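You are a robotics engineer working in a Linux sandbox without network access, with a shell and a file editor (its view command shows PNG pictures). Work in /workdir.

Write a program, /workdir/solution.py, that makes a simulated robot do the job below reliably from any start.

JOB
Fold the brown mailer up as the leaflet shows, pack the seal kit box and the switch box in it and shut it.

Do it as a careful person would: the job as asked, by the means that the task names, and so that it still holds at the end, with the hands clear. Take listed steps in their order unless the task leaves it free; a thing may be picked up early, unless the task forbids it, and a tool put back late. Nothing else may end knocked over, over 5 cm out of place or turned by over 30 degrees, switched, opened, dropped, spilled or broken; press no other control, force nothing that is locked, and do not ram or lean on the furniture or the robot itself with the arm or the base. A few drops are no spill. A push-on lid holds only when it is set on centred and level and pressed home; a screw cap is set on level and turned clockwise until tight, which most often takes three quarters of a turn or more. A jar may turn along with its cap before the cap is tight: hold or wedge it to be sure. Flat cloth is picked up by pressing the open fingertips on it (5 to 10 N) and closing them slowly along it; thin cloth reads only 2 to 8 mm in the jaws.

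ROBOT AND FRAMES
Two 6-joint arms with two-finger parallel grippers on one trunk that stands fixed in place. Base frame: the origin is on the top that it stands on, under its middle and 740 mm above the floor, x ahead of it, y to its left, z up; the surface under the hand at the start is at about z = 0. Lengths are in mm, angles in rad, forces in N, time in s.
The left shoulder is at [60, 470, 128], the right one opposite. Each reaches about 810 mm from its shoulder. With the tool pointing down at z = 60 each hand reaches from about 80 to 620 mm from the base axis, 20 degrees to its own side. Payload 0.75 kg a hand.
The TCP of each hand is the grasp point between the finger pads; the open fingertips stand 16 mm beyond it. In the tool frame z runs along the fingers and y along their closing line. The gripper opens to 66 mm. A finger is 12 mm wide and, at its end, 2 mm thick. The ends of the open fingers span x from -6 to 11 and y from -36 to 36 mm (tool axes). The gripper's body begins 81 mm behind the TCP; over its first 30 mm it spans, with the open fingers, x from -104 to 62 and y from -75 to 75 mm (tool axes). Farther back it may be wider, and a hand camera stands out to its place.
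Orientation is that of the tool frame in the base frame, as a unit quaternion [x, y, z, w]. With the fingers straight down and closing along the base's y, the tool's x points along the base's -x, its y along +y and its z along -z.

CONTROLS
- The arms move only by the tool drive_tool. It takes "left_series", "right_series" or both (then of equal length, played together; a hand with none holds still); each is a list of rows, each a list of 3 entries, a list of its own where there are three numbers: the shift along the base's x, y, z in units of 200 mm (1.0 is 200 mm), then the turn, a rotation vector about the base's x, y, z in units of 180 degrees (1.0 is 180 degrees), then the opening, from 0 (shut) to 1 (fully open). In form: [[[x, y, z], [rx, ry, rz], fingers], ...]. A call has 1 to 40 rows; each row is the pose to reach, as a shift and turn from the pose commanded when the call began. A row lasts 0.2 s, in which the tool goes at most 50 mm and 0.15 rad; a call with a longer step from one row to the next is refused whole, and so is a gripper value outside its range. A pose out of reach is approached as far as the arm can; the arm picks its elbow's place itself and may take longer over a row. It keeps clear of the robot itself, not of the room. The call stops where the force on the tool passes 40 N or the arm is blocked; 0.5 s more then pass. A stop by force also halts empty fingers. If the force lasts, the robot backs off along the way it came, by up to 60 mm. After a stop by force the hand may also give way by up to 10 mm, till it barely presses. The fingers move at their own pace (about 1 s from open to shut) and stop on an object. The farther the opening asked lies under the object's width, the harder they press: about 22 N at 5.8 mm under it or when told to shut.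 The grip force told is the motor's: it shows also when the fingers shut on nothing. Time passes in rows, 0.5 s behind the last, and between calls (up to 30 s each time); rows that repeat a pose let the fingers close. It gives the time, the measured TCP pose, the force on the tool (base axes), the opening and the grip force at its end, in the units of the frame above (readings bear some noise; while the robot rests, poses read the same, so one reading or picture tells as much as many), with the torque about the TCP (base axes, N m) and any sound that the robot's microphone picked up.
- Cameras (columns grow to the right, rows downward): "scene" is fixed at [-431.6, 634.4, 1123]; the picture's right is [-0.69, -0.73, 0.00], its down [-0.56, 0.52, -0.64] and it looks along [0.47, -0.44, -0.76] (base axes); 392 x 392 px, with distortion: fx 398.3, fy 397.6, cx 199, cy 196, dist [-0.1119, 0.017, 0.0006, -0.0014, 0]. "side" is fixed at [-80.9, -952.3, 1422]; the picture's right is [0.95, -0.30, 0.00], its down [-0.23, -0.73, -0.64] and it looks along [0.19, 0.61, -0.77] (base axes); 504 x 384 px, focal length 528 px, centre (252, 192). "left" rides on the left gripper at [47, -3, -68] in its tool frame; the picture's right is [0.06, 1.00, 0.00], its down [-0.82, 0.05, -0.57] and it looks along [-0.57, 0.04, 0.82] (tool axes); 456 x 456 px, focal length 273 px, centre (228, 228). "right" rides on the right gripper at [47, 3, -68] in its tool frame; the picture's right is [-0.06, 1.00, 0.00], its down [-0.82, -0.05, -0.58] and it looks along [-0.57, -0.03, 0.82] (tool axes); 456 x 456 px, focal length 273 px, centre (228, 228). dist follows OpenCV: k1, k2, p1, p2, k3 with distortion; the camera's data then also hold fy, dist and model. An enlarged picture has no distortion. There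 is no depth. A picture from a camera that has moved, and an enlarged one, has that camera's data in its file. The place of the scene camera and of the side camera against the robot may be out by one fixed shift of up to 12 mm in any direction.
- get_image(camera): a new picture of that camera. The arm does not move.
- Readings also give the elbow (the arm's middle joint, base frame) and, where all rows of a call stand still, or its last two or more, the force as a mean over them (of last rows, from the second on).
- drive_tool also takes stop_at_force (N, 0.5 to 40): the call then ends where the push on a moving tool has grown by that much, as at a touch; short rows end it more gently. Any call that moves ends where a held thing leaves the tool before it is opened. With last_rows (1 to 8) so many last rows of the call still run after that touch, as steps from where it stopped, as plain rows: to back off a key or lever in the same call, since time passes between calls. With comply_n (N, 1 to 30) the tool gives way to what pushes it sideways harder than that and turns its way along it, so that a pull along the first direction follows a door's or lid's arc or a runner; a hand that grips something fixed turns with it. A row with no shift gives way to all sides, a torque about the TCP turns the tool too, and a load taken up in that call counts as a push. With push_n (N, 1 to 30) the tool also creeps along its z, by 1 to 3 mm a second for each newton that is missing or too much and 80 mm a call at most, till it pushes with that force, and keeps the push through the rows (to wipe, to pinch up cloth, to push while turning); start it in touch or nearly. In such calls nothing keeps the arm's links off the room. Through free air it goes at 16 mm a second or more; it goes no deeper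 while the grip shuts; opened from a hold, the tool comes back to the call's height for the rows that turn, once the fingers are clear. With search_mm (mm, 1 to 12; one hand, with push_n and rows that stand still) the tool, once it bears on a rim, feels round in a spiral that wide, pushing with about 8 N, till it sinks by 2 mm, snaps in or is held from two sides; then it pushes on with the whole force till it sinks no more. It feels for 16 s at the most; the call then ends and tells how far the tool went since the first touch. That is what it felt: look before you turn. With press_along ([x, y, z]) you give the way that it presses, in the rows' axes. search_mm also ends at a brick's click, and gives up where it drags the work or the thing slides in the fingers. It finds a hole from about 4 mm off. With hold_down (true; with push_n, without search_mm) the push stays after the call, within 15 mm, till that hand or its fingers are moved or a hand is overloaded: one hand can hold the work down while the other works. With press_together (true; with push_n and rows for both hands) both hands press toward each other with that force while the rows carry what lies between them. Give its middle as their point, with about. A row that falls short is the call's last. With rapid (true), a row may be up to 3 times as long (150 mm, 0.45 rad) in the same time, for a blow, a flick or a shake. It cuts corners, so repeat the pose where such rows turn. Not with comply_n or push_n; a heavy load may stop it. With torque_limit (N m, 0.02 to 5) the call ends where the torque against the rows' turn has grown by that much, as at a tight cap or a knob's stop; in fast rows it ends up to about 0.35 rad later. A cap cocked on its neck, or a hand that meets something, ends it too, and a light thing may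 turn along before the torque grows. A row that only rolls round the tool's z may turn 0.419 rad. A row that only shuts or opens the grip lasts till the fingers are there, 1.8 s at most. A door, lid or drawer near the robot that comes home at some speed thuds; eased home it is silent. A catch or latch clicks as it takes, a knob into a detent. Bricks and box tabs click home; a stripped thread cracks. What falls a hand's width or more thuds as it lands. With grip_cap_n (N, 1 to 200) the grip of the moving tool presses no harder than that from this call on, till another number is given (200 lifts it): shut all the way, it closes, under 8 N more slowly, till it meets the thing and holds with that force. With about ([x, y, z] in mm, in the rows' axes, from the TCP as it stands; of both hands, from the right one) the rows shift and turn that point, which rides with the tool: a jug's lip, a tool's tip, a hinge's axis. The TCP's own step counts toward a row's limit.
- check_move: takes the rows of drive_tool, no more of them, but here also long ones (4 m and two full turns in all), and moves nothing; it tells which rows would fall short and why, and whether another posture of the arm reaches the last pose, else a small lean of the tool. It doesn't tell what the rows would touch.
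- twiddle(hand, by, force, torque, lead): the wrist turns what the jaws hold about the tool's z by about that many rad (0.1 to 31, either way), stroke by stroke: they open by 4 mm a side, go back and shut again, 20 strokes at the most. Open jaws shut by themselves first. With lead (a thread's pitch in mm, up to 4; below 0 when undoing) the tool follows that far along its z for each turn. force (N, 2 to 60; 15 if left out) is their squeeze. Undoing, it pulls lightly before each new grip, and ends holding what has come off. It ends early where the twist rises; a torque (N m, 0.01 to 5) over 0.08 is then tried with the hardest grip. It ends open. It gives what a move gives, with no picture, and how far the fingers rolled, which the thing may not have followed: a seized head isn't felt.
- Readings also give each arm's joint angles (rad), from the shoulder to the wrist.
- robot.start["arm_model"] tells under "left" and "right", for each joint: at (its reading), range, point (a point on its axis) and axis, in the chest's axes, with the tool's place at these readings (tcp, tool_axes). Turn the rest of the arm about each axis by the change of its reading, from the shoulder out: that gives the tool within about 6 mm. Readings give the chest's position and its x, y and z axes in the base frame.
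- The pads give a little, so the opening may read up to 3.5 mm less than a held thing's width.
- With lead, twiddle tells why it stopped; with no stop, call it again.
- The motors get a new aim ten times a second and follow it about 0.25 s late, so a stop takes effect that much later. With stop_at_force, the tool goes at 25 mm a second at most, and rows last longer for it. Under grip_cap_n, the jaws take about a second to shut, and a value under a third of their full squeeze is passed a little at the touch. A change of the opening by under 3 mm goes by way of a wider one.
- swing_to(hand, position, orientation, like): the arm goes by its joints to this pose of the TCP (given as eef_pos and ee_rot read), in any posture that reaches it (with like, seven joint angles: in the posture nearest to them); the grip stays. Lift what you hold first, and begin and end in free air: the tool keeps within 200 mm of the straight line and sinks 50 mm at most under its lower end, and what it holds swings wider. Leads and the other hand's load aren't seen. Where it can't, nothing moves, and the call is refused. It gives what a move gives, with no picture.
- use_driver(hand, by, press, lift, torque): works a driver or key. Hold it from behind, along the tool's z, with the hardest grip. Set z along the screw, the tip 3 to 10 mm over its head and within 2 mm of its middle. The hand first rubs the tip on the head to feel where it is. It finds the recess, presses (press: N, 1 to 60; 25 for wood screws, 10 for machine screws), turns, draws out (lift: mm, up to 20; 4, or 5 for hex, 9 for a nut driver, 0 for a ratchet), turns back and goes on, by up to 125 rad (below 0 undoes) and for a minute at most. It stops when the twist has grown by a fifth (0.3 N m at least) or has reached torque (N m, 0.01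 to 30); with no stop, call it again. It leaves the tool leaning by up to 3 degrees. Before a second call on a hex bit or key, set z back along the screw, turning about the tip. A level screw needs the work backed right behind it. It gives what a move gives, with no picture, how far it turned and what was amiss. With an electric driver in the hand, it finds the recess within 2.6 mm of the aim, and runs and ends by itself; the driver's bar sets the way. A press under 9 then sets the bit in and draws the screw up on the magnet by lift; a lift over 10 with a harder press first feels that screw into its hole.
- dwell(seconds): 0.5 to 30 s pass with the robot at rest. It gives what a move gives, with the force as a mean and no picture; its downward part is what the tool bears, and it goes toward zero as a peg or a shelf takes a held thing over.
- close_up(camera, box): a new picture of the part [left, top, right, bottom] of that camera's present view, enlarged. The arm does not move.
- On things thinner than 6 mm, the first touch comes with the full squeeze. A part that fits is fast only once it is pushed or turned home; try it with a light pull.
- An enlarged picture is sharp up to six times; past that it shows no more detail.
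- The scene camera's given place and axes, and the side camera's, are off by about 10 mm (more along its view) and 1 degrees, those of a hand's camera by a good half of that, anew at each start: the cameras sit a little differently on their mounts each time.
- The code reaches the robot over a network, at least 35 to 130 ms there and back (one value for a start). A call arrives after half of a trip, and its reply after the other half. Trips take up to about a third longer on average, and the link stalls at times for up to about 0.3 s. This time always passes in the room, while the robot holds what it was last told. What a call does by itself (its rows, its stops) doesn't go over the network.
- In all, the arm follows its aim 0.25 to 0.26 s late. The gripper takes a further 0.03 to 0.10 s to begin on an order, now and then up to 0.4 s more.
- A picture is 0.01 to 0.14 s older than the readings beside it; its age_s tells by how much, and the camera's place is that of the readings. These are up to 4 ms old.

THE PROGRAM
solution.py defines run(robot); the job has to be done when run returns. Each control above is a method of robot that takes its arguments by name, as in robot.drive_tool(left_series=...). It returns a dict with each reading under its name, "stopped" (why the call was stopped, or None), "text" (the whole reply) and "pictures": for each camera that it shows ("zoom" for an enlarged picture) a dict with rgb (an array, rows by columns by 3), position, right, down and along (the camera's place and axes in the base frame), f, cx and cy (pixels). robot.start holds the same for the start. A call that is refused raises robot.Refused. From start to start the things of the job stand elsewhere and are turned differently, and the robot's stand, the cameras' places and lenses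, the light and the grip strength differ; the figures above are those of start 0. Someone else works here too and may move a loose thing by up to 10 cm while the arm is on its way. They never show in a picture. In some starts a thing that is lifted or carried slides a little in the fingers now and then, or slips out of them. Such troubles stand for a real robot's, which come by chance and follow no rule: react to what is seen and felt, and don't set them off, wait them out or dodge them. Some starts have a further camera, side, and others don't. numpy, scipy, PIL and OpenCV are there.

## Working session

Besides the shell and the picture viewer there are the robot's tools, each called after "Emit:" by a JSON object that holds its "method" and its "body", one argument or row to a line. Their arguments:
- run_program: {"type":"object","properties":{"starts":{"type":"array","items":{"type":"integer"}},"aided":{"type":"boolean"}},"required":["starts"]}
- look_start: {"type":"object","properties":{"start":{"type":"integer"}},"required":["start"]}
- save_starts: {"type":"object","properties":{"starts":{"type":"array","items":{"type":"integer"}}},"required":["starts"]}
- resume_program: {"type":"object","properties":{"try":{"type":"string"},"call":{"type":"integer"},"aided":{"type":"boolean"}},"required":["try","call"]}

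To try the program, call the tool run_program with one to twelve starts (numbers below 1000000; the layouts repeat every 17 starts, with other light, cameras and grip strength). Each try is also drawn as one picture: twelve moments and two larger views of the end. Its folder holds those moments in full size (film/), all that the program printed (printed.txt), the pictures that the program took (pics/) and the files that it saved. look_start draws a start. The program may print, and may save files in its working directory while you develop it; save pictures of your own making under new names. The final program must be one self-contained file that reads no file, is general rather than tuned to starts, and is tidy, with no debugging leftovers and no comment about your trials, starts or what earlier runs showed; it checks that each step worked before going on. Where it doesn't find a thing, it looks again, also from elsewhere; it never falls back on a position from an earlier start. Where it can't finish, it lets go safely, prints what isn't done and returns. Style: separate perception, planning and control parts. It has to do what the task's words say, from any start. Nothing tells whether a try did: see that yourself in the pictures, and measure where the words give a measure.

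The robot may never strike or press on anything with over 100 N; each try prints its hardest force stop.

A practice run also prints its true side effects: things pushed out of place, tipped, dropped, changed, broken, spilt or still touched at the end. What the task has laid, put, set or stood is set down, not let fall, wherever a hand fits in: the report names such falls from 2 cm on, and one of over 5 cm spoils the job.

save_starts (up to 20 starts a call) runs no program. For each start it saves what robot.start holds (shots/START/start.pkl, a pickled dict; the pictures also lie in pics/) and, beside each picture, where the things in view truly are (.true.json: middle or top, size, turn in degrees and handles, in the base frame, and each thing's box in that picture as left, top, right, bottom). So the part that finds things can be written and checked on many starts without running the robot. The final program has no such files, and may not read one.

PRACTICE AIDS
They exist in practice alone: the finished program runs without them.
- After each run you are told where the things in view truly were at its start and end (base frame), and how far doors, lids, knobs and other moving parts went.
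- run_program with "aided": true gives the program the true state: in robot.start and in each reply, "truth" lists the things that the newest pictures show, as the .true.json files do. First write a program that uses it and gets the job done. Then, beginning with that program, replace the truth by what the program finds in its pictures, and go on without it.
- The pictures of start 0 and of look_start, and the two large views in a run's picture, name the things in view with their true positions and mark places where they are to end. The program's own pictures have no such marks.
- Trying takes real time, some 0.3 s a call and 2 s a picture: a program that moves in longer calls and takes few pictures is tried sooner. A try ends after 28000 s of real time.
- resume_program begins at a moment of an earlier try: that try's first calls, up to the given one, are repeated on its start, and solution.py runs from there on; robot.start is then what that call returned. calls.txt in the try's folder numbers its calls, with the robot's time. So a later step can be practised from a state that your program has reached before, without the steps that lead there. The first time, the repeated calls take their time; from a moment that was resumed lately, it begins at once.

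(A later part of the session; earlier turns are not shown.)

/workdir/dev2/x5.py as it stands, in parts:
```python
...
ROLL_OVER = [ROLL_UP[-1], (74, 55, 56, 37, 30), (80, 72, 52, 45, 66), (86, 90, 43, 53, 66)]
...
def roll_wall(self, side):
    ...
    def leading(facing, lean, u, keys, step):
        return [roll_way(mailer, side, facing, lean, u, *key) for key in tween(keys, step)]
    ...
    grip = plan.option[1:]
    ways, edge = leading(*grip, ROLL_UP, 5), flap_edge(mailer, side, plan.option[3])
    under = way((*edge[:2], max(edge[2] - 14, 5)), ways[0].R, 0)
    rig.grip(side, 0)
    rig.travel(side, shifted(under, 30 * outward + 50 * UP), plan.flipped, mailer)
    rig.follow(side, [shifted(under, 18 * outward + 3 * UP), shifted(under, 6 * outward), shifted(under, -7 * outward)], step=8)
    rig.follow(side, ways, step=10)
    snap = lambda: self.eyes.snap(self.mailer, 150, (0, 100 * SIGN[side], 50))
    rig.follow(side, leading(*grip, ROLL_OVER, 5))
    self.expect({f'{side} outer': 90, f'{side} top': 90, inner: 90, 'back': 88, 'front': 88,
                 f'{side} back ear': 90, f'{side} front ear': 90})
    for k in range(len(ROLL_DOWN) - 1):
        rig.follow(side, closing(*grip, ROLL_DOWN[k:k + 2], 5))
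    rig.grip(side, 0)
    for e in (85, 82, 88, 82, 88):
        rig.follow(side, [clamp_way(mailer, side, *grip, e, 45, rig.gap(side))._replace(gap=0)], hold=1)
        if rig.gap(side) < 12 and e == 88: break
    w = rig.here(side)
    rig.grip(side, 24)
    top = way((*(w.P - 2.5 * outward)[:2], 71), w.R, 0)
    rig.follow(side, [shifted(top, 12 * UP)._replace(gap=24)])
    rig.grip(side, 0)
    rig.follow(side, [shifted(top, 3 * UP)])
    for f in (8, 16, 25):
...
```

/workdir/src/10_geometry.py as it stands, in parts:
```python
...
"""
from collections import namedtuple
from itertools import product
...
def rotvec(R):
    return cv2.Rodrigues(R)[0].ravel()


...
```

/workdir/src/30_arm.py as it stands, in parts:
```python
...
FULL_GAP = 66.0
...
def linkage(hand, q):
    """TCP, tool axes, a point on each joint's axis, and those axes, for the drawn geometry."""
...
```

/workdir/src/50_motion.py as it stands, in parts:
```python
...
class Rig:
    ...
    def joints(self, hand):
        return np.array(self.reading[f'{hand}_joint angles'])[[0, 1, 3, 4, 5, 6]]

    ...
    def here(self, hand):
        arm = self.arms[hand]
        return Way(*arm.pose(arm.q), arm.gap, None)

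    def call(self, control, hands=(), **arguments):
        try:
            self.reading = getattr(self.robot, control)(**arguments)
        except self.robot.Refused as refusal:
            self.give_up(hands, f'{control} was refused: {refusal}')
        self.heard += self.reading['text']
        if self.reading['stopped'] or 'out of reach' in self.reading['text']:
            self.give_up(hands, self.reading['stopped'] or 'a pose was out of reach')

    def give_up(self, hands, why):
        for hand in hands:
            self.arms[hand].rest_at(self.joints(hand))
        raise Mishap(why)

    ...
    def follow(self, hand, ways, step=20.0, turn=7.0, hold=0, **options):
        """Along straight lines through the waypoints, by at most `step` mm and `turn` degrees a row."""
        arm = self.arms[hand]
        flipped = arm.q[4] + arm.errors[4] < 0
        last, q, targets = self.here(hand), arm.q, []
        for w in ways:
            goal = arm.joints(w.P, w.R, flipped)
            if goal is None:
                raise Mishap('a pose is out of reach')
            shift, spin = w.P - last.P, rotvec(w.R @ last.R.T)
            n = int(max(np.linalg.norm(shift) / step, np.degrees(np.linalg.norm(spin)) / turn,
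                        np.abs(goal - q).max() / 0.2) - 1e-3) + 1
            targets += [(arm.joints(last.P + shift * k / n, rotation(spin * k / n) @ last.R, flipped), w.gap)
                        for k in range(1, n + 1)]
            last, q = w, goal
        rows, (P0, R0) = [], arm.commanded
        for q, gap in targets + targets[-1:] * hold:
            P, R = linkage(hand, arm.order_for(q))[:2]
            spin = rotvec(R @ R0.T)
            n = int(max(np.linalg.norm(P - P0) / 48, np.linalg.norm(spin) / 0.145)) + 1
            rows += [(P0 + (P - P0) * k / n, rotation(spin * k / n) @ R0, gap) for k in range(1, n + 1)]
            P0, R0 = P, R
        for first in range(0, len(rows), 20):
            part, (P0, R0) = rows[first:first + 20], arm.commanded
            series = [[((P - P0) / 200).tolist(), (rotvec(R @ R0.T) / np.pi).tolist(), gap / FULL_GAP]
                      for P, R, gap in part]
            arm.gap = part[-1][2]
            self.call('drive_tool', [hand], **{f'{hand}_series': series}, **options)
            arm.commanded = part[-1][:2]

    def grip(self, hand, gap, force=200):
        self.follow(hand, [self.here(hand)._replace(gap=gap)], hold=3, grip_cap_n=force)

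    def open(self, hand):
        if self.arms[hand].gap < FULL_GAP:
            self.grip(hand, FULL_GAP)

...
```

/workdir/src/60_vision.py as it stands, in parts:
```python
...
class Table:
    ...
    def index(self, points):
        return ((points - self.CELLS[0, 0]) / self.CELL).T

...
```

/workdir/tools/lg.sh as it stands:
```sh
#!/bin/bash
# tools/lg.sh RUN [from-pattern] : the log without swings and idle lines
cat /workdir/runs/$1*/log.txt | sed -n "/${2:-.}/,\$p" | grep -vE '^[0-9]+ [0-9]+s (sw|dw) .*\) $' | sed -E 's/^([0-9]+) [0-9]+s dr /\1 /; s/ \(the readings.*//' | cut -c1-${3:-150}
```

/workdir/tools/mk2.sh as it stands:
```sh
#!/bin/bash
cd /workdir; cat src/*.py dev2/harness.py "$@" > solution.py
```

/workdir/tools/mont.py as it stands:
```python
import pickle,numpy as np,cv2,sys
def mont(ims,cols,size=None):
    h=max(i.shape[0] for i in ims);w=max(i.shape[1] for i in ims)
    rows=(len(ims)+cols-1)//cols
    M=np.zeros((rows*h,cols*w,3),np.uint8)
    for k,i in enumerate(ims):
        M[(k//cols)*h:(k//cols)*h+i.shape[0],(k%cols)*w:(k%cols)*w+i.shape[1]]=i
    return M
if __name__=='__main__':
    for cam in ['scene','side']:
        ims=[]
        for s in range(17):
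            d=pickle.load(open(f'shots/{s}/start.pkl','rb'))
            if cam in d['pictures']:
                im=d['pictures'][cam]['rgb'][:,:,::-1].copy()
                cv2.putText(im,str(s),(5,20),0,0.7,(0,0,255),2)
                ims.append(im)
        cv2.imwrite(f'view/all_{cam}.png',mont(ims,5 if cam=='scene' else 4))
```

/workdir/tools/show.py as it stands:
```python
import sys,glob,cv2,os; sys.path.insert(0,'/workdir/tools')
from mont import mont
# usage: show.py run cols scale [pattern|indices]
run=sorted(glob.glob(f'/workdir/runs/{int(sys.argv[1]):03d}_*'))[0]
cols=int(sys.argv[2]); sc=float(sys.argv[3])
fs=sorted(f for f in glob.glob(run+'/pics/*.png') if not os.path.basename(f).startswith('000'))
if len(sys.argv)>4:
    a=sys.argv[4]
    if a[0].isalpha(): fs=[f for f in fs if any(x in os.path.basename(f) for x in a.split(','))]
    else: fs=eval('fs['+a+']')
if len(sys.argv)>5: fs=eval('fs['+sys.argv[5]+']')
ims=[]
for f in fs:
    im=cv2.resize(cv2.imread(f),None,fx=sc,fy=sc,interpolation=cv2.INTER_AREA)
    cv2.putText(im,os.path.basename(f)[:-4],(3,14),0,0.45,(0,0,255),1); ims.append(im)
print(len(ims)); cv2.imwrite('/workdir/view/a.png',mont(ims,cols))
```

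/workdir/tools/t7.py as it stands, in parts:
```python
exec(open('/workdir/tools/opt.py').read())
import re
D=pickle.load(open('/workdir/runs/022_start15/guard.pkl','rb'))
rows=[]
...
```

View /workdir/view/a.png

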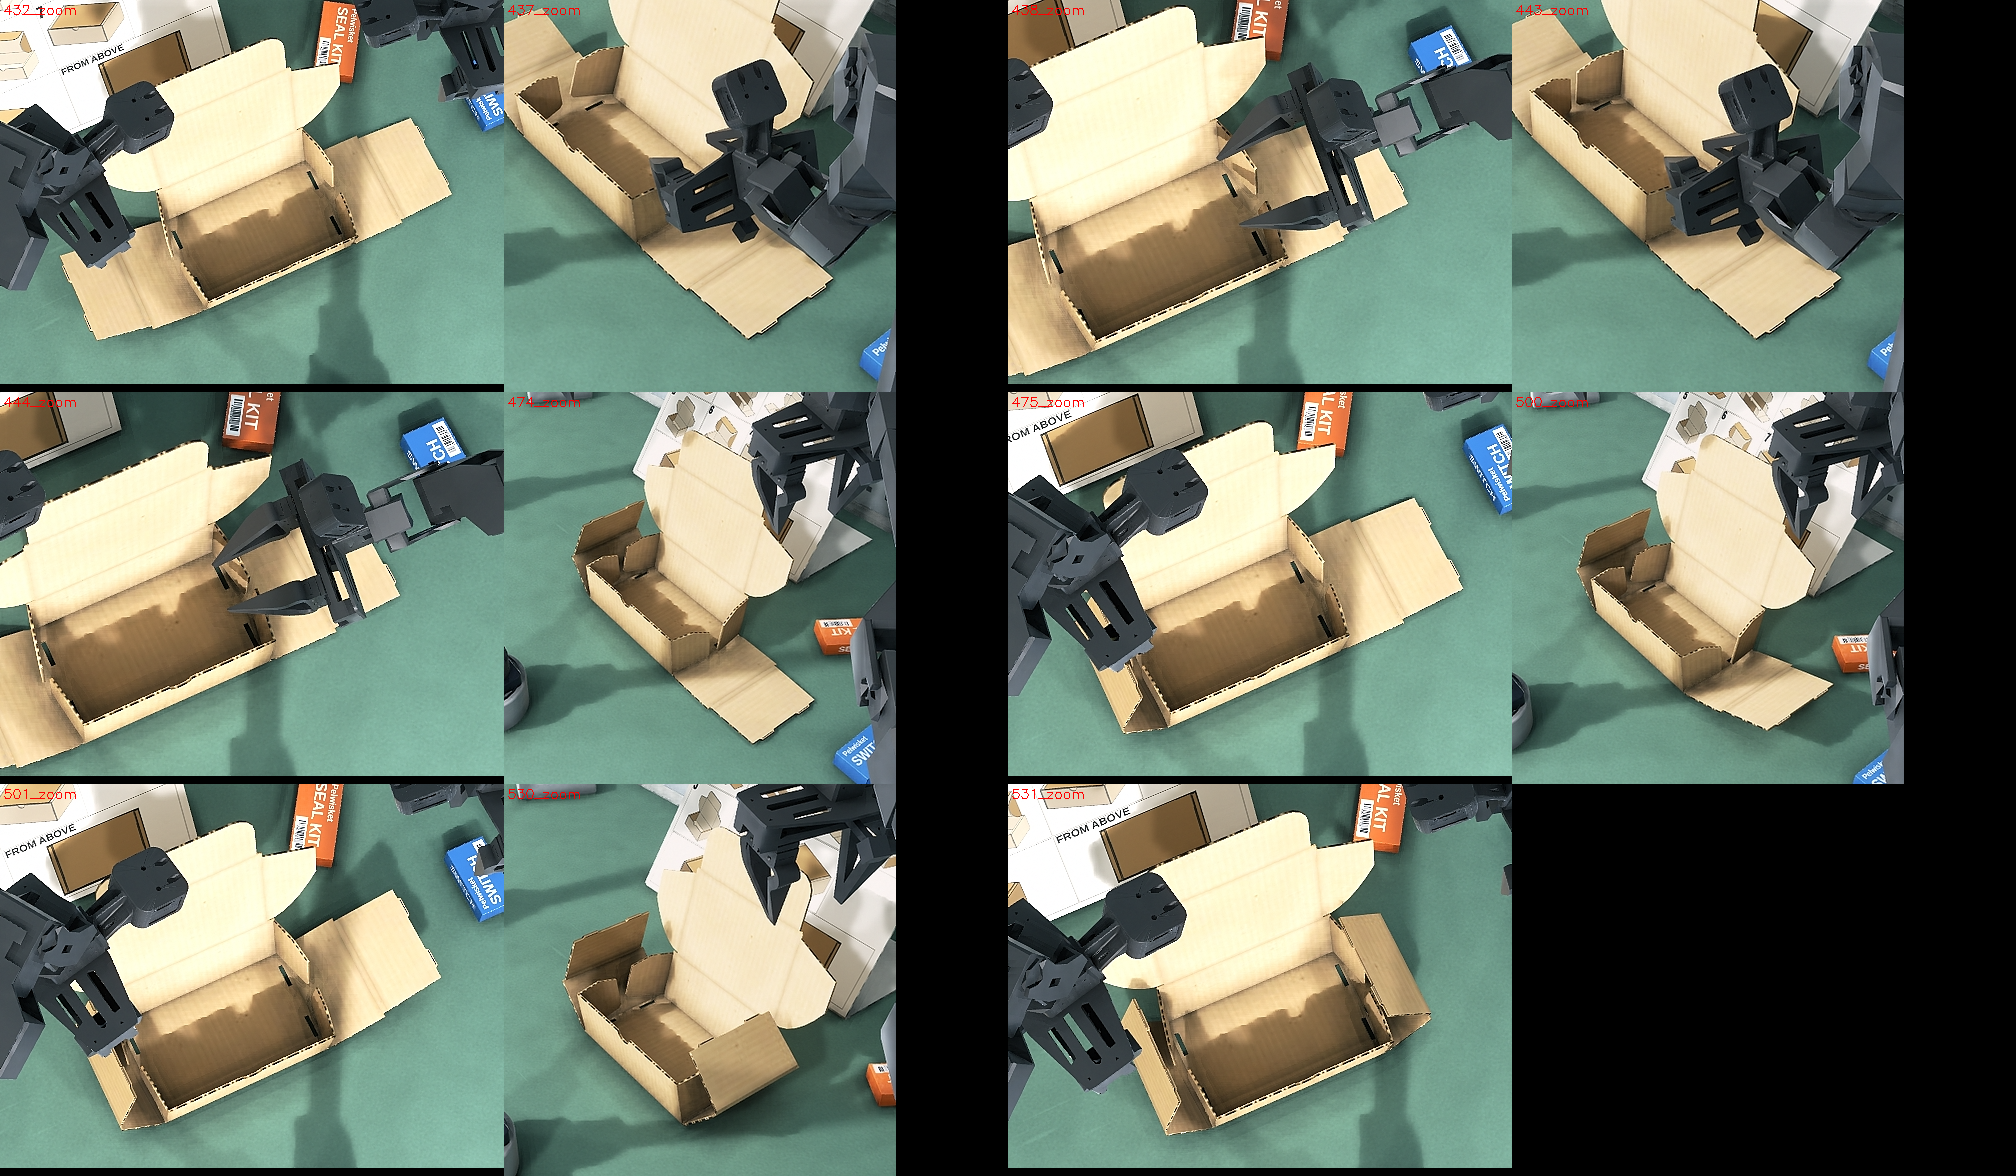

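```bash
cd /workdir && python - <<'E'
s=open('src/50_motion.py').read()
s=s.replace('''        if self.reading['stopped'] or 'out of reach' in self.reading['text']:
            self.give_up(hands, self.reading['stopped'] or 'a pose was out of reach')
''','''        stopped = self.reading['stopped']
        if (stopped and not (loose and 'left the tool' in stopped)) or 'out of reach' in self.reading['text']:
            self.give_up(hands, stopped or 'a pose was out of reach')
''').replace("def call(self, control, hands=(), **arguments):","def call(self, control, hands=(), loose=False, **arguments):")
a=s.index("        for first in range(0, len(rows), 20):"); b=s.index("    def grip(")
s=s[:a]+'''        self.play(hand, rows, **options)

    def play(self, hand, rows, **options):
        """Send poses and openings to the arm. With `loose`, card that slips from the fingers is no mishap."""
        arm = self.arms[hand]
        while rows:
            part, (P0, R0) = rows[:20], arm.commanded
            series = [[((P - P0) / 200).tolist(), (rotvec(R @ R0.T) / np.pi).tolist(), gap / FULL_GAP]
                      for P, R, gap in part]
            arm.gap = part[-1][2]
            self.call('drive_tool', [hand], **{f'{hand}_series': series}, **options)
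            if self.reading['stopped']:
                row = re.search(r'row (\\d+)', self.reading['stopped'])
                played = min(int(row.group(1)), len(rows) - 1) if row else 0
                arm.commanded, rows = linkage(hand, self.joints(hand))[:2], rows[played:]
            else:
                arm.commanded, rows = part[-1][:2], rows[20:]

'''+s[b:]
s=s.replace('''    def grip(self, hand, gap, force=200):
        self.follow(hand, [self.here(hand)._replace(gap=gap)], hold=3, grip_cap_n=force)''','''    def grip(self, hand, gap, force=200):
        self.follow(hand, [self.here(hand)._replace(gap=gap)], hold=3, grip_cap_n=force, loose=True)''')
open('src/50_motion.py','w').write(s)
s=open('src/10_geometry.py').read()
s=s.replace('from collections import','import re\nfrom collections import')
open('src/10_geometry.py','w').write(s)
s=open('dev2/x5.py').read()
s=s.replace("rig.follow(side, leading(*grip, ROLL_OVER, 5))","rig.follow(side, leading(*grip, ROLL_OVER, 5), loose=True)").replace("ROLL_DOWN[k:k + 2], 5))","ROLL_DOWN[k:k + 2], 5), loose=True)").replace("._replace(gap=0)], hold=1)","._replace(gap=0)], hold=1, loose=True)")
open('dev2/x5.py','w').write(s)
E
tools/mk2.sh dev2/x5.py; cat src/60_vision.py
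```

```text
# =============================================================== perception

SLOTS = [rectangle(19.5 * e, 45.5 * e, 89 * s, 94.5 * s) for e in (1, -1) for s in (1, -1)]
BOX_SIZES = {'seal kit box': (100.0, 50.0, 20.0), 'switch box': (85.0, 45.0, 21.0)}
Box = namedtuple('Box', 'name x y yaw floor')
Matches = namedtuple('Matches', 'samples faces pixels normals weights score rims found')


def outline_samples(spacing):
    """Points along all panels' outlines: the panel's number, the place, and the way out of the panel."""
    rows = []
    for number, panel in enumerate(PANELS.values()):
        for outline, sense in [(panel.outline, 1)] + [(slot, -1) for slot in SLOTS if panel.parent is None]:
            corners = np.array(outline, np.float32)
            sense *= np.sign(cv2.contourArea(corners, oriented=True))
            for a, b in zip(corners, np.roll(corners, -1, 0)):
                count, out = int(np.linalg.norm(b - a) / spacing), sense * unit((b[1] - a[1], a[0] - b[0], 0))
                rows += [(number, *(a + (b - a) * (k + 0.5) / count), CARD / 2, *out) for k in range(count)]
    rows = np.array(rows)
    return rows[:, 0].astype(int), rows[:, 1:4], rows[:, 4:]


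def panel_masks():
    masks = np.array([distances == 0 for distances in PANEL_DISTANCES.values()])
    for (u0, v0), _, (u1, v1), _ in np.round(SLOTS).astype(int) + 400:
        masks[0, min(u0, u1):max(u0, u1), min(v0, v1):max(v0, v1)] = False
    return masks


EDGE_PANEL, EDGE_POINT, EDGE_OUT = outline_samples(4.5)
PANEL_MASKS = panel_masks()
FACE_SAMPLES = np.argwhere(PANEL_MASKS[:, ::14, 1::14]) * (1, 14, 14) - (0, 400, 399)


def panel_frames(mailer):
    R, t = zip(*map(mailer.frame, PANELS))
    return np.array(R), np.array(t)


def placed_points(frames, panels, points):
    return np.einsum('nij,nj->ni', frames[0][panels], points) + frames[1][panels]


def face_points(mailer):
    """Points spread over all panels."""
    flat = np.column_stack([FACE_SAMPLES[:, 1:], np.full(len(FACE_SAMPLES), CARD / 2)])
    return placed_points(panel_frames(mailer), FACE_SAMPLES[:, 0], flat)


def first_hits(frames, origin, through):
    """The first panel on each ray through a point, and how far along it is hit (1 is at the point)."""
    R, t = frames
    start = np.einsum('pj,pjk->pk', origin - t, R)[:, None]
    heading = (through - origin) @ R
    along = (CARD / 2 - start[..., 2]) / (heading[..., 2] + 1e-9)
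    u, v = (np.clip(start[..., k] + along * heading[..., k] + 400.5, 0, 799).astype(int) for k in (0, 1))
    along[~PANEL_MASKS[np.arange(len(R))[:, None], u, v] | (along < 0)] = np.inf
    return along.argmin(0), along.min(0)


def box_corners(box):
    length, width, height = BOX_SIZES[box.name]
    corners = cuboid((-length / 2, length / 2), (-width / 2, width / 2), (0, height))
    return corners @ yawed(box.yaw).T + (box.x, box.y, box.floor)


def sampled(picture, pixels, smooth=True):
    where = (pixels if pixels.ndim == 3 else pixels[:, None]).astype(np.float32) - 0.5
    values = cv2.remap(picture, where, None, cv2.INTER_LINEAR if smooth else cv2.INTER_NEAREST)
    return values.reshape(pixels.shape[:-1])


UNSEEN, TABLE, BROWN, ORANGE, BLUE, PALE = range(6)
BOX_COLOURS = {'seal kit box': ORANGE, 'switch box': BLUE}


class View:
    """A picture, sorted by colour, with the pinhole camera that took it. The robot counts as UNSEEN."""

    def __init__(self, picture, position, axes):
        self.position, self.axes = position, axes
        self.f, self.centre = picture['f'], np.array([picture['cx'], picture['cy']])
        r, g, b = cv2.split(cv2.GaussianBlur(picture['rgb'].astype(np.float32), (0, 0), 0.8))
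        self.warmth, self.light = r - b, np.log(r + g + b + 15)
        red, yellow = (r - g) / (r + g + b + 15), (g - b) / (r + g + b + 15)
        self.kinds = np.full(r.shape, PALE, np.uint8)
        self.kinds[(yellow - red > 0.08) & (yellow > 0.012) & (red < -0.025) & (2 * g - r - b > 20)] = TABLE
        self.kinds[(red > -0.003) & (yellow > 0.04) & (red + yellow > 0.06) & (r - b > 14)] = BROWN
        ruddy = (yellow < 0.72 * red) | (red > np.where(r > 240, 0.08, 0.135))
        self.kinds[(red > 0.06) & (yellow > 0.25 * red) & ruddy] = ORANGE
        self.kinds[(red + yellow < -0.17) & (b > 70)] = BLUE
        dark = ((self.kinds == PALE) & (r + g + b < 390)).astype(np.uint8)
        dark = cv2.dilate(cv2.morphologyEx(dark, cv2.MORPH_OPEN, np.ones((7, 7))), np.ones((5, 5)))
        self.kinds[dark > 0] = UNSEEN

    def project(self, points):
        local = (points - self.position) @ self.axes
        return np.clip(self.centre + self.f * local[..., :2] / np.maximum(local[..., 2:], 1e-3), -9e3, 9e3)

    def kinds_at(self, points):
        """What the picture shows at each of the points."""
        return sampled(self.kinds, self.project(points), smooth=False)

    def match(self, mailer, reach):
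        """Pair the visible edges of a mailer with the nearest edges in the picture, up to `reach` pixels off.

        A rim is an edge with no card behind it; the others show as a change of shade.
        """
        frames = panel_frames(mailer)
        axes, points = frames[0][EDGE_PANEL], placed_points(frames, EDGE_PANEL, EDGE_POINT)
        out, up, sight = np.einsum('nij,nj->ni', axes, EDGE_OUT), axes[:, :, 2], points - self.position
        distance = np.linalg.norm(sight, axis=1)
        across = np.cross(sight, np.cross(up, out))
        across *= (np.sign((across * out).sum(1)) / np.linalg.norm(across, axis=1))[:, None]
        beside = points + across * (CARD / 2 + 2.5 * distance / self.f)[:, None]
        behind, depth = first_hits(frames, self.position, beside)
        gap, rim = (depth - 1) * distance, np.isinf(depth)
        level = (np.abs((frames[0][behind, :, 2] * up).sum(1)) > 0.85) & (np.abs(gap) < 25)
        seen = ((first_hits(frames, self.position, points)[1] - 1) * distance > -4) & ~level & (gap > -15)
        faces = -np.sign((sight * up).sum(1)) * np.where((sight * out).sum(1) < 0, CARD / 6, CARD / 2)
        pixels = self.project(points + up * faces[:, None])
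        seen &= sampled(self.kinds, pixels, smooth=False) != UNSEEN
        samples = np.flatnonzero(seen)
        if not len(samples):
            return Matches(samples, samples, np.zeros((0, 2)), np.zeros((0, 2)), samples, 0.0, samples, samples)
        pixels, rim = pixels[seen], rim[seen]
        along = (self.project(points + np.cross(up, out)) - self.project(points))[seen]
        normals = along[:, ::-1] * (1, -1) / (np.linalg.norm(along, axis=1) + 1e-9)[:, None]
        normals *= np.sign(((self.project(beside) - self.project(points))[seen] * normals).sum(1))[:, None]
        offsets, strength = self.steps(pixels, normals, rim, reach)
        found = strength > 0.25
        astray = np.isin(sampled(self.kinds, pixels - normals * (reach + 1), smooth=False), (TABLE, PALE))
        gain = strength * np.exp(-(offsets / reach) ** 2)
        score = (np.where(rim, gain - 0.4, 0.6 * gain - 0.15) - 0.6 * (astray & ~found)).sum()
        return Matches(samples[found], faces[seen][found], (pixels + normals * offsets[:, None])[found], normals[found],
                       (strength * np.where(rim, 1.0, 0.3))[found], score, samples[rim], samples[rim & found])

    def steps(self, pixels, normals, rim, reach):
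        """The offset and strength (0 to 1) of the likeliest edge on a short line across each pixel."""
        offsets = np.arange(-reach - 3, reach + 4)
        lines = pixels[:, None] + normals[:, None] * offsets[:, None]
        kinds = sampled(self.kinds, lines + normals[:, None] / 2, smooth=False)
        warmth, light = sampled(self.warmth, lines), sampled(self.light, lines)
        fall = np.where(rim[:, None], (warmth[:, 1:-3] - warmth[:, 3:-1]) / 26,
                        np.abs(light[:, 1:-3] - light[:, 3:-1]) / 0.22)
        before, here, after = fall[:, :-2], fall[:, 1:-1], fall[:, 2:]
        inside, outside = kinds[:, :-6], kinds[:, 5:-1]
        fits = (inside == BROWN) & (outside != UNSEEN) & ((outside != BROWN) == rim[:, None])
        peaks = np.where(fits & (here >= before) & (here >= after), here, 0.0)
        offsets = offsets[3:-3] + 0.5 * (before - after) / np.minimum(before - 2 * here + after, -1e-6)
        best = (np.minimum(peaks, 1.5) * np.exp(-np.minimum(offsets / reach, 9) ** 2)).argmax(1)
        rows = np.arange(len(best))
        return np.clip(offsets[rows, best], -reach, reach), np.minimum(peaks[rows, best], 1.0)

    def misses(self, frames, matches):
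        """How far (pixels) each matched edge lies from its partner in the picture."""
        points = EDGE_POINT[matches.samples] + np.outer(matches.faces, UP)
        pixels = self.project(placed_points(frames, EDGE_PANEL[matches.samples], points))
        return ((pixels - matches.pixels) * matches.normals).sum(1)

    def align(self, mailer, slack):
        """Move the camera till the flat blank fits; how well that is known, or None if it does not fit."""
        seen, real = face_points(locate(mailer, [self], 70, 9)), face_points(mailer)
        shown = self.kinds_at(seen) != UNSEEN
        if np.count_nonzero(shown) < 40:
            return None
        rays = [(points[shown] - self.position) / np.linalg.norm(points[shown] - self.position, axis=1)[:, None]
                for points in (real, seen)]
        self.axes = axes = Rotation.align_vectors(*rays)[0].as_matrix() @ self.axes
        frames, position = panel_frames(mailer), self.position
        spread, x = np.repeat([0.08, slack], 3), np.zeros(6)

        def misses(x):
            self.axes, self.position = rotation(x[:3]) @ axes, position + x[3:]
            return self.misses(frames, matches)

        for reach in (16, 12, 8, 6, 4, 3, 2):
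            matches = self.match(mailer, reach)
            x, information = settle(misses, matches.weights, x, np.zeros(6), spread, reach / 3)
            close = np.count_nonzero(np.abs(misses(x)) < 1)
        return information if close > max(60, 0.5 * len(matches.rims)) else None


def settle(misses, weights, x, mean, spread, scale, rounds=2):
    """Robust least squares for x, whose entries may stray from their mean by about their spread.

    Misses well over `scale` hardly count. Gives x and its information matrix.
    """
    for _ in range(rounds):
        r = misses(x)
        J = np.column_stack([(misses(x + step) - r) * 1e3 for step in np.diag(spread / 1e3)])
        w = weights / (1 + (r / scale) ** 2) ** 2 / scale ** 2
        information = J.T @ (J * w[:, None]) + np.eye(len(x))
        x = x - spread * np.linalg.solve(information, J.T @ (w * r) + (x - mean) / spread)
    return x, information / np.outer(spread, spread)


def sheet(x, y, z):
    return np.stack(np.broadcast_arrays(x[:, None], y[None, :], z), axis=-1)


def locate(mailer, views, shift, turn, cell=5.0):
    """The place, within a shift and turn, where the mailer covers most card and least else."""
    points, n = face_points(mailer.placed(0, 0, 0)), int(shift / cell)
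    margin = int(np.hypot(points[:, 0], points[:, 1]).max() / cell) + 2
    offsets, levels = np.arange(-n - margin, n + margin + 1) * cell, np.round(points[:, 2] / 8).astype(int)
    votes = np.array([0, -1, 1, 0, 0, -1], np.float32)
    layers = {k: sum(votes[view.kinds_at(sheet(mailer.x + offsets, mailer.y + offsets, 8.0 * k + 1))] for view in views)
              for k in set(levels)}
    best = (-np.inf,)
    for yaw in mailer.yaw + np.arange(-turn, turn + 1, 3.0):
        cells = np.round(points @ yawed(yaw).T / cell).astype(int) + margin
        score = sum(layers[k][i:i + 2 * n + 1, j:j + 2 * n + 1] for k, (i, j, _) in zip(levels, cells))
        i, j = np.unravel_index(score.argmax(), score.shape)
        best = max(best, (score[i, j], mailer.x + (i - n) * cell, mailer.y + (j - n) * cell, wrapped(yaw)))
    return mailer.placed(*best[1:])


def refined(mailer, views, reaches):
    """The nearest state of the mailer whose edges lie on those in the pictures."""
    def state(x):
        return Mailer(*x[:3], dict(zip(CREASES, x[3:])))

    def misses(x):
        frames = panel_frames(state(x))
        sunk = np.minimum(placed_points(frames, EDGE_PANEL[::4], EDGE_POINT[::4])[:, 2] - CARD / 2, 0)
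        return np.concatenate([view.misses(frames, m) for view, m in zip(views, matches)] + [0.3 * sunk])

    mean = x = np.array([mailer.x, mailer.y, mailer.yaw] + [mailer[name] for name in CREASES])
    spread = np.array([10.0, 10.0, 5.0] + [0.7 if name.endswith('top') else 2.0 for name in CREASES])
    for reach in reaches:
        matches = [view.match(state(x), reach) for view in views]
        weights = np.concatenate([m.weights for m in matches] + [np.full(len(EDGE_PANEL[::4]), 30.0)])
        x, _ = settle(misses, weights, x, mean, spread, reach / 2.5)
    return state(x)


def likeness(mailer, views, reach):
    return sum(view.match(mailer, reach).score for view in views)


def scanned(mailer, views, crease):
    """The mailer with one crease at the angle that fits the pictures best."""
    step = 3.0 if crease in ('back', 'lid') else 6.0
    states = [mailer] + [mailer.bent({crease: angle}) for angle in np.arange(0, 136, step)]
    return max(states, key=lambda state: likeness(state, views, 6))


def share_found(mailer, views):
    """The share of the mailer's rims that the pictures show where they should be."""
    matches = [view.match(mailer, 3) for view in views]
    return sum(len(m.found) for m in matches) / max(sum(len(m.rims) for m in matches), 60)


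def fitted(guesses, views, doubtful):
    """The state of the mailer that the pictures show, sought from the best of some guesses."""
    def improved(state, creases):
        state = refined(locate(state, views, 120, 33), views, (10, 6))
        for crease in creases:
            state = scanned(state, views, crease)
        return refined(state, views, (6, 4, 3, 3))

    best = None
    for guess, creases in [(guess, doubtful) for guess in guesses] + [(None, CREASES)] * 2:
        state = improved(guess or best, creases)
        best = max(best or state, state, key=lambda state: likeness(state, views, 4))
        if share_found(best, views) > 0.68:
            break
    return best


def outline_of(view, box):
    """The box as the camera would see it, from 0 to 1."""
    picture = np.zeros(view.kinds.shape, np.uint8)
    corners = np.round((view.project(box_corners(box)) - 0.5) * 16).astype(np.int32)
    cv2.fillConvexPoly(picture, cv2.convexHull(corners), 255, cv2.LINE_AA, 4)
    return picture.astype(np.float32) / 255


def spot_box(name, views, cells, floor):
    """The cell over which the pictures show most of a box's colour, if any does."""
    kinds = np.array([view.kinds_at(cells + (floor + 18) * UP) for view in views])
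    share = (kinds == BOX_COLOURS[name]).sum(0) / ((kinds != UNSEEN).sum(0) + 0.5)
    share = cv2.GaussianBlur(share.astype(np.float32), (0, 0), 20 / np.linalg.norm(cells[1, 0] - cells[0, 0]))
    x, y, _ = cells[np.unravel_index(share.argmax(), share.shape)]
    return Box(name, x, y, 0.0, floor) if share.max() > 0.06 else None


def fit_box(guess, view):
    """The box near the guess whose outline best covers its colour, print and glare; None if there is none."""
    colour = BOX_COLOURS[guess.name]
    votes = np.array([0, -1, 0.5 if colour == ORANGE else -1, -1, -1, 0.7], np.float32)
    votes[colour] = 1
    votes = votes[view.kinds]

    def cover(box):
        return float((outline_of(view, box) * votes).sum())

    box = max((guess._replace(yaw=yaw) for yaw in range(0, 180, 10)), key=cover)
    for step in (12, 12, 8, 8, 4, 4, 2, 2, 1, 0.5):
        box = max((box._replace(x=box.x + step * i, y=box.y + step * j, yaw=box.yaw + step * k)
                   for i, j, k in product((0, -1, 1), repeat=3)), key=cover)
    inside = outline_of(view, box) > 0.5
    return box if inside.any() and votes[inside].mean() > 0.5 and np.mean(view.kinds[inside] == colour) > 0.08 else None


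class Table:
    """The table top and what stands on it, carved out of pictures: space is empty where table shows through it."""
    CELL, TALLEST = 10.0, 290.0
    CELLS = sheet(np.arange(-400, 850, CELL), np.arange(-850, 850, CELL), 0.0)

    def __init__(self, views, blank):
        empty = self.shows_table(views, self.CELLS) | self.near(face_points(blank), 25)
        self.top = np.zeros(empty.shape, np.uint8)
        solid = cv2.morphologyEx(empty.astype(np.uint8), cv2.MORPH_OPEN, np.ones((5, 5)))
        cv2.fillConvexPoly(self.top, cv2.convexHull(cv2.findNonZero(solid)), 1)
        robot = self.near([shoulder(hand) for hand in SIGN], 170) | self.near([(0, 0, 0)], 70)
        standing = cv2.morphologyEx((self.top & ~empty & ~robot).astype(np.uint8), cv2.MORPH_OPEN, np.ones((3, 3))) > 0
        self.heights = np.zeros(empty.shape)
        for z in np.arange(self.CELL, self.TALLEST + 1, self.CELL):
            self.heights[standing] = z
            if standing.any():
                standing[standing] = ~self.shows_table(views, self.CELLS[standing] + z * UP)
        self.boxes, self.distances = {}, None
        self.update()

    @staticmethod
    def shows_table(views, points):
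        return sum(view.kinds_at(points) == TABLE for view in views) > (len(views) > 12)

    def near(self, points, distance):
        return cKDTree(np.array(points)[:, :2]).query(self.CELLS[..., :2])[0] < distance

    def under(self, box, margin):
        return self.near(surface_points(box_corners(box), 8), margin)

    def note(self, box):
        """A loose box lies here now."""
        self.heights[self.under(box, 35) & (self.heights < 100)] = 0
        self.boxes[box.name] = box
        self.update()

    def forget(self, name):
        del self.boxes[name]
        self.update()

    def update(self):
        heights = self.heights.copy()
        for box in self.boxes.values():
            heights[self.under(box, 3)] = box_corners(box)[:, 2].max()
        levels = np.arange(0, self.TALLEST + 100, self.CELL)
        self.distances = distance_transform_edt(levels >= heights[..., None]).astype(np.float32) * self.CELL

    def index(self, points):
        return ((points - self.CELLS[0, 0]) / self.CELL).T

    def room(self, points):
        """The least distance from the points to a thing on the table."""
        distances = map_coordinates(self.distances, self.index(points), order=1, mode='nearest')
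        return distances.min() - self.CELL / 2 - 0.5 * np.count_nonzero(distances < 2)

    def carries(self, points):
        """Whether the table top lies under all the points."""
        return map_coordinates(self.top, self.index(points)[:2], order=0).all()
```

Emit:
{"method": "resume_program", "body": {
  "try": "035_start4",
  "call": 352,
  "aided": true
}}

```text
start 4: the program ran to its end; ended at 906 s after 157 calls; force stops 0; side effects: none; picture: runs/044_start4/film.png
truly, at the start (base frame, mm): brown mailer middle [162.0, 155.0, 2.0], turned -86.0 degrees; seal kit box middle [463.0, -213.0, 10.0], turned 146.0 degrees; brown mailer inside top [166.0, 155.0, 3.0], turned -86.0 degrees; switch box middle [209.0, -170.0, 11.0], turned -57.0 degrees; brown mailer lid middle [351.0, 169.0, 2.0], turned to -0.0 degrees (shut 90.0, open 0.0); brown mailer tuck flap middle [441.0, 176.0, 2.0], turned to -0.0 degrees (shut 90.0, open 0.0); brown mailer right lid wing middle [360.0, 57.0, 2.0], turned to 0.0 degrees (shut 90.0, open 0.0); mailer leaflet middle [592.0, 127.0, 133.0], turned -91.0 degrees; brown mailer left lid wing middle [343.0, 281.0, 2.0], turned to 0.0 degrees (shut 90.0, open 0.0); brown mailer back wall middle [257.0, 162.0, 2.0], turned to -0.0 degrees (shut 90.0, open 0.0); brown mailer right back ear middle [265.0, 40.0, 2.0], turned to 0.0 degrees (shut 90.0, open 0.0); brown mailer left back ear middle [247.0, 284.0, 2.0], turned to 0.0 degrees (shut 90.0, open 0.0); brown mailer right inner wall middle [177.0, -51.0, 2.0], turned to 0.0 degrees (shut 90.0, open 0.0); brown mailer right wall top middle [175.0, -15.0, 2.0], turned to 0.0 degrees (shut 90.0, open 0.0); brown mailer right outer wall middle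 [172.0, 23.0, 2.0], turned to 0.0 degrees (shut 90.0, open 0.0); brown mailer left outer wall middle [152.0, 287.0, 2.0], turned to 0.0 degrees (shut 90.0, open 0.0)
truly, at the end (base frame, mm): brown mailer middle [288.0, -12.0, 2.0], turned -93.0 degrees; seal kit box middle [463.0, -213.0, 10.0], turned 146.0 degrees; brown mailer inside top [292.0, -12.0, 3.0], turned -93.0 degrees; switch box middle [319.0, -346.0, 11.0], turned 0.0 degrees; brown mailer right lid wing middle [363.0, -128.0, 129.0], turned to 0.2 degrees (shut 90.0, open 0.0); brown mailer tuck flap middle [381.0, -16.0, 217.0], turned to -0.0 degrees (shut 90.0, open 0.0); brown mailer left lid wing middle [373.0, 97.0, 129.0], turned to 0.1 degrees (shut 90.0, open 0.0); brown mailer right inner wall middle [283.0, -130.0, 74.0], turned to 69.7 degrees (shut 90.0, open 0.0); brown mailer left inner wall middle [293.0, 101.0, 72.0], turned to 60.2 degrees (shut 90.0, open 0.0); brown mailer right wall top middle [282.0, -158.0, 54.0], turned to 33.5 degrees (shut 90.0, open 0.0); brown mailer left wall top middle [295.0, 132.0, 55.0], turned to 48.2 degrees (shut 90.0, open 0.0); brown mailer lid middle [368.0, -16.0, 128.0], turned to -0.3 degrees (shut 90.0, open 0.0); brown mailer right front ear middle [245.0, -107.0, 38.0], turned to 85.9 degrees (shut 90.0, open 0.0); brown mailer right back ear middle [323.0, -114.0, 38.0], turned to 78.9 degrees (shut 90.0, open 0.0); brown mailer left front ear middle [254.0, 87.0, 38.0], turned to 85.5 degrees (shut 90.0, open 0.0); brown mailer right outer wall middle [283.0, -134.0, 26.0], turned to 46.2 degrees (shut 90.0, open 0.0)
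truly, parts that move: brown mailer lid turns from 90 (shut) to 0 (open) degrees: -0 at the start, -0.3 to -0 on the way, -0.3 at the end; brown mailer tuck flap turns from 90 (shut) to 0 (open) degrees: -0 at the start, -0 to -0 on the way, -0 at the end; brown mailer right lid wing turns from 90 (shut) to 0 (open) degrees: 0 at the start, 0 to 0.3 on the way, 0.2 at the end; brown mailer left lid wing turns from 90 (shut) to 0 (open) degrees: 0 at the start, 0 to 0.1 on the way, 0.1 at the end; brown mailer back wall turns from 90 (shut) to 0 (open) degrees: -0 at the start, -0 to 89.3 on the way, 81.8 at the end; brown mailer right back ear turns from 90 (shut) to 0 (open) degrees: 0 at the start, 0 to 96.2 on the way, 78.9 at the end; brown mailer left back ear turns from 90 (shut) to 0 (open) degrees: 0 at the start, 0 to 110.1 on the way, 79.2 at the end; brown mailer right inner wall turns from 90 (shut) to 0 (open) degrees: 0 at the start, 0 to 122.4 on the way, 69.7 at the end
```

```bash
cd /workdir && tools/lg.sh 044 '^404' 120 | sed 's/NOTE.*/NOTE/'; python tools/show.py 44 4 1 zoom '8:12'
```

```text
404 l e1/0 F[-3 4 3] g0.3/19 M(279,-10,-1) 
405 l e12/1 F[-2 4 0] g0.3/19 M(279,-10,-1) lfe=87 lo=64 lt=12 li=6
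406 l e1/0 F[-3 3 1] g0.3/19 M(279,-10,-1) lo=70
407 l e3/0 F[-2 4 2] g66.0/0 M(279,-10,-1) lbe=89 lfe=89 lo=88 lt=67 li=12 rfe=79
408 l e2/0 F[0 4 3] g57.7/1 M(279,-10,-1) lt=97 li=8
409 l e3/0 F[-2 4 3] g48.8/0 M(279,-10,-1) lt=100 li=21
410 l e3/3 F[ 2 -4 1] g39.7/1 M(279,-10,-1) li=40 NOTE
411 l e4/1 F[-1 2 -2] g36.1/2 M(279,-10,-1) li=44 rbe=78
412 l e9/6 F[ 2 -5 1] g25.5/3 M(280,-14,-1) li=57 rfe=77 NOTE
413 l e15/2 F[-2 4 -1] g21.8/3 M(281,-13,-0) li=61 tilt1 z4
414 l e15/2 F[0 1 1] g18.2/24 M(282,-15,0) lt=94 li=68
415 l e14/2 F[ 2 -5 -1] g14.2/25 M(282,-13,0) lt=79 li=91
416 l e14/2 F[ 3 -5 0] g12.4/19 M(281,-12,-0) lt=72 li=103
417 l e15/2 F[-3 5 0] g11.3/18 M(282,-12,-0) 
418 l e16/2 F[-1 0 0] g24.6/0 M(282,-12,-0) 
419 l e15/2 F[ 0 0 -2] g24.6/0 M(282,-12,-0) 
420 l e17/2 F[ 1 -2 -2] g0.0/20 M(282,-12,-0) 
421 l e14/2 F[ 0 -1 1] g0.0/20 M(282,-12,-0) 
422 l e9/1 F[0 0 2] g0.0/19 M(282,-12,-0) 
423 l e5/1 F[1 0 2] g0.0/19 M(282,-12,-0) 
424 l e4/1 F[-1 1 7] g0.0/19 M(282,-12,-0) 
427 l e14/2 F[ 0 0 -3] g0.0/20 M(282,-12,-0) 
428 r e18/3 F[ 0 0 -3] g44.1/0 M(282,-12,-0) 
heard []
429 l e17/2 F[ 0 -1 -2] g66.2/0 M(282,-12,-0) 
434 r e23/3 F[ 1 0 -2] g65.9/0 M(282,-12,-0) 
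  look M(286,-7,0) ba=89 fr=87 lbe=90 lfe=90 lo=88 lt=72 li=106 rbe=75 rfe=81 ro=2 ri=-3 | d(4.2,4.9,0.7) li=106/102 rfe
#### lifting the right flap at call 440
  plan ('right', -1) flip 5 {'shoulder': 7, 'things': 9} 0.1s
441 r e5/1 F[2 1 0] g0.0/20 M(282,-12,-0) 
444 r e1/0 F[-2 -1 1] g0.0/20 M(282,-12,-0) 
  plan ('left', 25, -1)  3 {'left inner': 7, 'left top': 8, 'left front ear': 11, 'left outer': 14} 0.1s
446 l e1/0 F[-1 4 0] g24.5/0 M(282,-12,-0) 
447 l e3/1 F[-1 3 0] g2.1/28 M(282,-12,-0) 
448 l e2/0 F[-3 4 -1] g2.1/28 M(284,-10,0)  tilt10 z13
449 r e1/0 F[ 0 -3 -3] g0.0/20 M(284,-10,-1) ro=4 rt=3 ri=3 tilt9 z12
450 l e1/0 F[ 2 -3 0] g2.1/28 M(282,-9,0) ro=8
451 l e2/0 F[-1 0 15] g2.1/28 M(282,-9,0) 
452 r e1/0 F[ 0 -2 0] g0.0/20 M(282,-9,0) lo=80 lt=56 li=64 ro=28 rt=37 ri=13
453 811s dw M(282,-8,0) ro=30 ri=11
454 r e1/0 F[ 5 1 -2] g0.0/20 M(282,-10,0) ba=85 rfe=77 rt=17 ri=0
455 l e4/1 F[-1 0 -2] g19.9/0 M(289,-12,-1) ro=10
456 l e2/0 F[ 0 -1 -3] g19.9/0 M(290,-12,-1) lbe=81 lfe=86 lo=51 li=60
457 l e5/0 F[ 0 -1 -2] g65.9/0 M(290,-12,-1) 
461 r e2/0 F[ 3 1 -1] g66.1/0 M(291,-12,-1) 
  look M(294,-7,-0) ba=84 li=-2 fr=84 lbe=36 lfe=126 lo=49 lt=53 li=63 rbe=76 rfe=78 ro=13 ri=11 | d(2.5,5.3,0.7) lbe=36
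#### rolling the right wall at call 467
  plan ('left', 25, 1)  -3 {'left inner': -1, 'left front ear': 4} 0.0s
468 841s sw l e1/0 F[ 1 -4 0] g65.9/0 M(290,-12,-1) ba=83
469 l e15/2 F[-4 0 10] g24.0/0 M(290,-12,-1) lbe=107 lfe=96 lo=64 lt=48 li=67
470 l e17/3 F[-1 3 12] g2.5/28 M(290,-13,-1) fr=92 lbe=110 lfe=89 lt=47 li=69 ro=2 tilt6 z7
471 l e16/2 F[ 1 -8 21] g2.2/28 M(289,-13,-1)  tilt7 z9
  plan ('right', -1, -12, -26)  0 {'wrist': 5, 'front': 8, 'shoulder': 9, 'right wing': 9, 'lid': 12} 0.7s
472 r e7/1 F[1 1 1] g0.0/22 M(290,-12,-1) ba=82 fr=83 lbe=80 lfe=86 lo=51 li=60 ro=9
474 r e1/0 F[-2 -3 2] g0.0/22 M(290,-12,-1) 
475 r e19/1 F[-2 -4 1] g0.0/22 M(291,-11,-1) rfe=79 ro=48 rt=35 ri=10
476 r e1/0 F[-2 -4 1] g0.0/21 M(291,-11,-1) rbe=80 rfe=81 ro=56
477 r e4/1 F[ 0 -4 2] g66.1/0 M(292,-11,-1) rbe=92 rfe=89 ro=88 rt=65 ri=16
478 r e3/0 F[ 0 -4 2] g55.9/3 M(291,-11,-2) ba=79 rbe=96 rfe=94 ro=90 ri=47
479 r e4/0 F[-1 -4 2] g48.8/1 M(291,-10,-2) rbe=93 rfe=92 rt=60 ri=66
480 r e5/3 F[2 4 1] g40.1/3 M(291,-10,-2) rt=54 ri=87 NOTE
481 r e8/1 F[-1 -5 -1] g34.9/4 M(290,-10,-2) rfe=90
482 r e12/2 F[0 1 3] g25.2/2 M(290,-10,-1) rbe=89 rt=52 ri=104 NOTE
483 r e11/1 F[-1 -5 4] g24.7/2 M(291,-10,-1) 
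484 r e10/1 F[ -4 -13  8] g11.4/17 M(291,-8,-1) rt=55 ri=119
485 r e9/2 F[ 3 7 -1] g8.7/28 M(290,-10,-1) rt=57 ri=122
486 r e9/1 F[ 3 10 -1] g10.1/28 M(290,-11,-2) 
487 r e9/1 F[-3 -6 3] g8.6/28 M(290,-11,-2) rt=59
488 r e9/1 F[-2 -3 1] g24.4/1 M(290,-11,-1) rt=54 ri=113
489 r e8/1 F[ 0 -2 -2] g24.2/0 M(290,-12,-2) rbe=82 rfe=86 ro=57 rt=34 ri=71 tilt1 z4
490 r e11/1 F[-1 -1 -4] g0.0/21 M(290,-12,-2) rbe=80 ro=50 tilt1 z4
491 r e7/1 F[0 0 3] g0.0/20 M(289,-12,-2) ro=47 rt=37 ri=80
492 r e6/1 F[1 2 8] g0.0/20 M(289,-12,-3) 
493 r e6/1 F[ 3 1 13] g0.0/21 M(288,-12,-3) 
494 r e5/1 F[ 3 2 18] g0.0/21 M(288,-12,-3) 
497 r e8/1 F[ 0 1 -3] g0.0/20 M(288,-12,-3) rt=34 ri=70
498 l e36/5 F[-1 0 -2] g20.2/0 M(288,-12,-3) 
499 l e30/4 F[ 0 0 -2] g20.2/0 M(288,-12,-3) 
heard []
500 l e32/5 F[ 1 -2 -1] g66.0/0 M(288,-12,-3) 
504 r e13/2 F[ 2 2 -1] g66.0/0 M(288,-12,-3) 
  look M(292,-6,-2) ba=83 li=-3 fr=82 lbe=37 lfe=125 lo=46 lt=52 li=58 rbe=91 rfe=89 ro=46 rt=18 ri=85 | d(4.1,5.7,0.6) 
FAILED rolling the right wall
4
```

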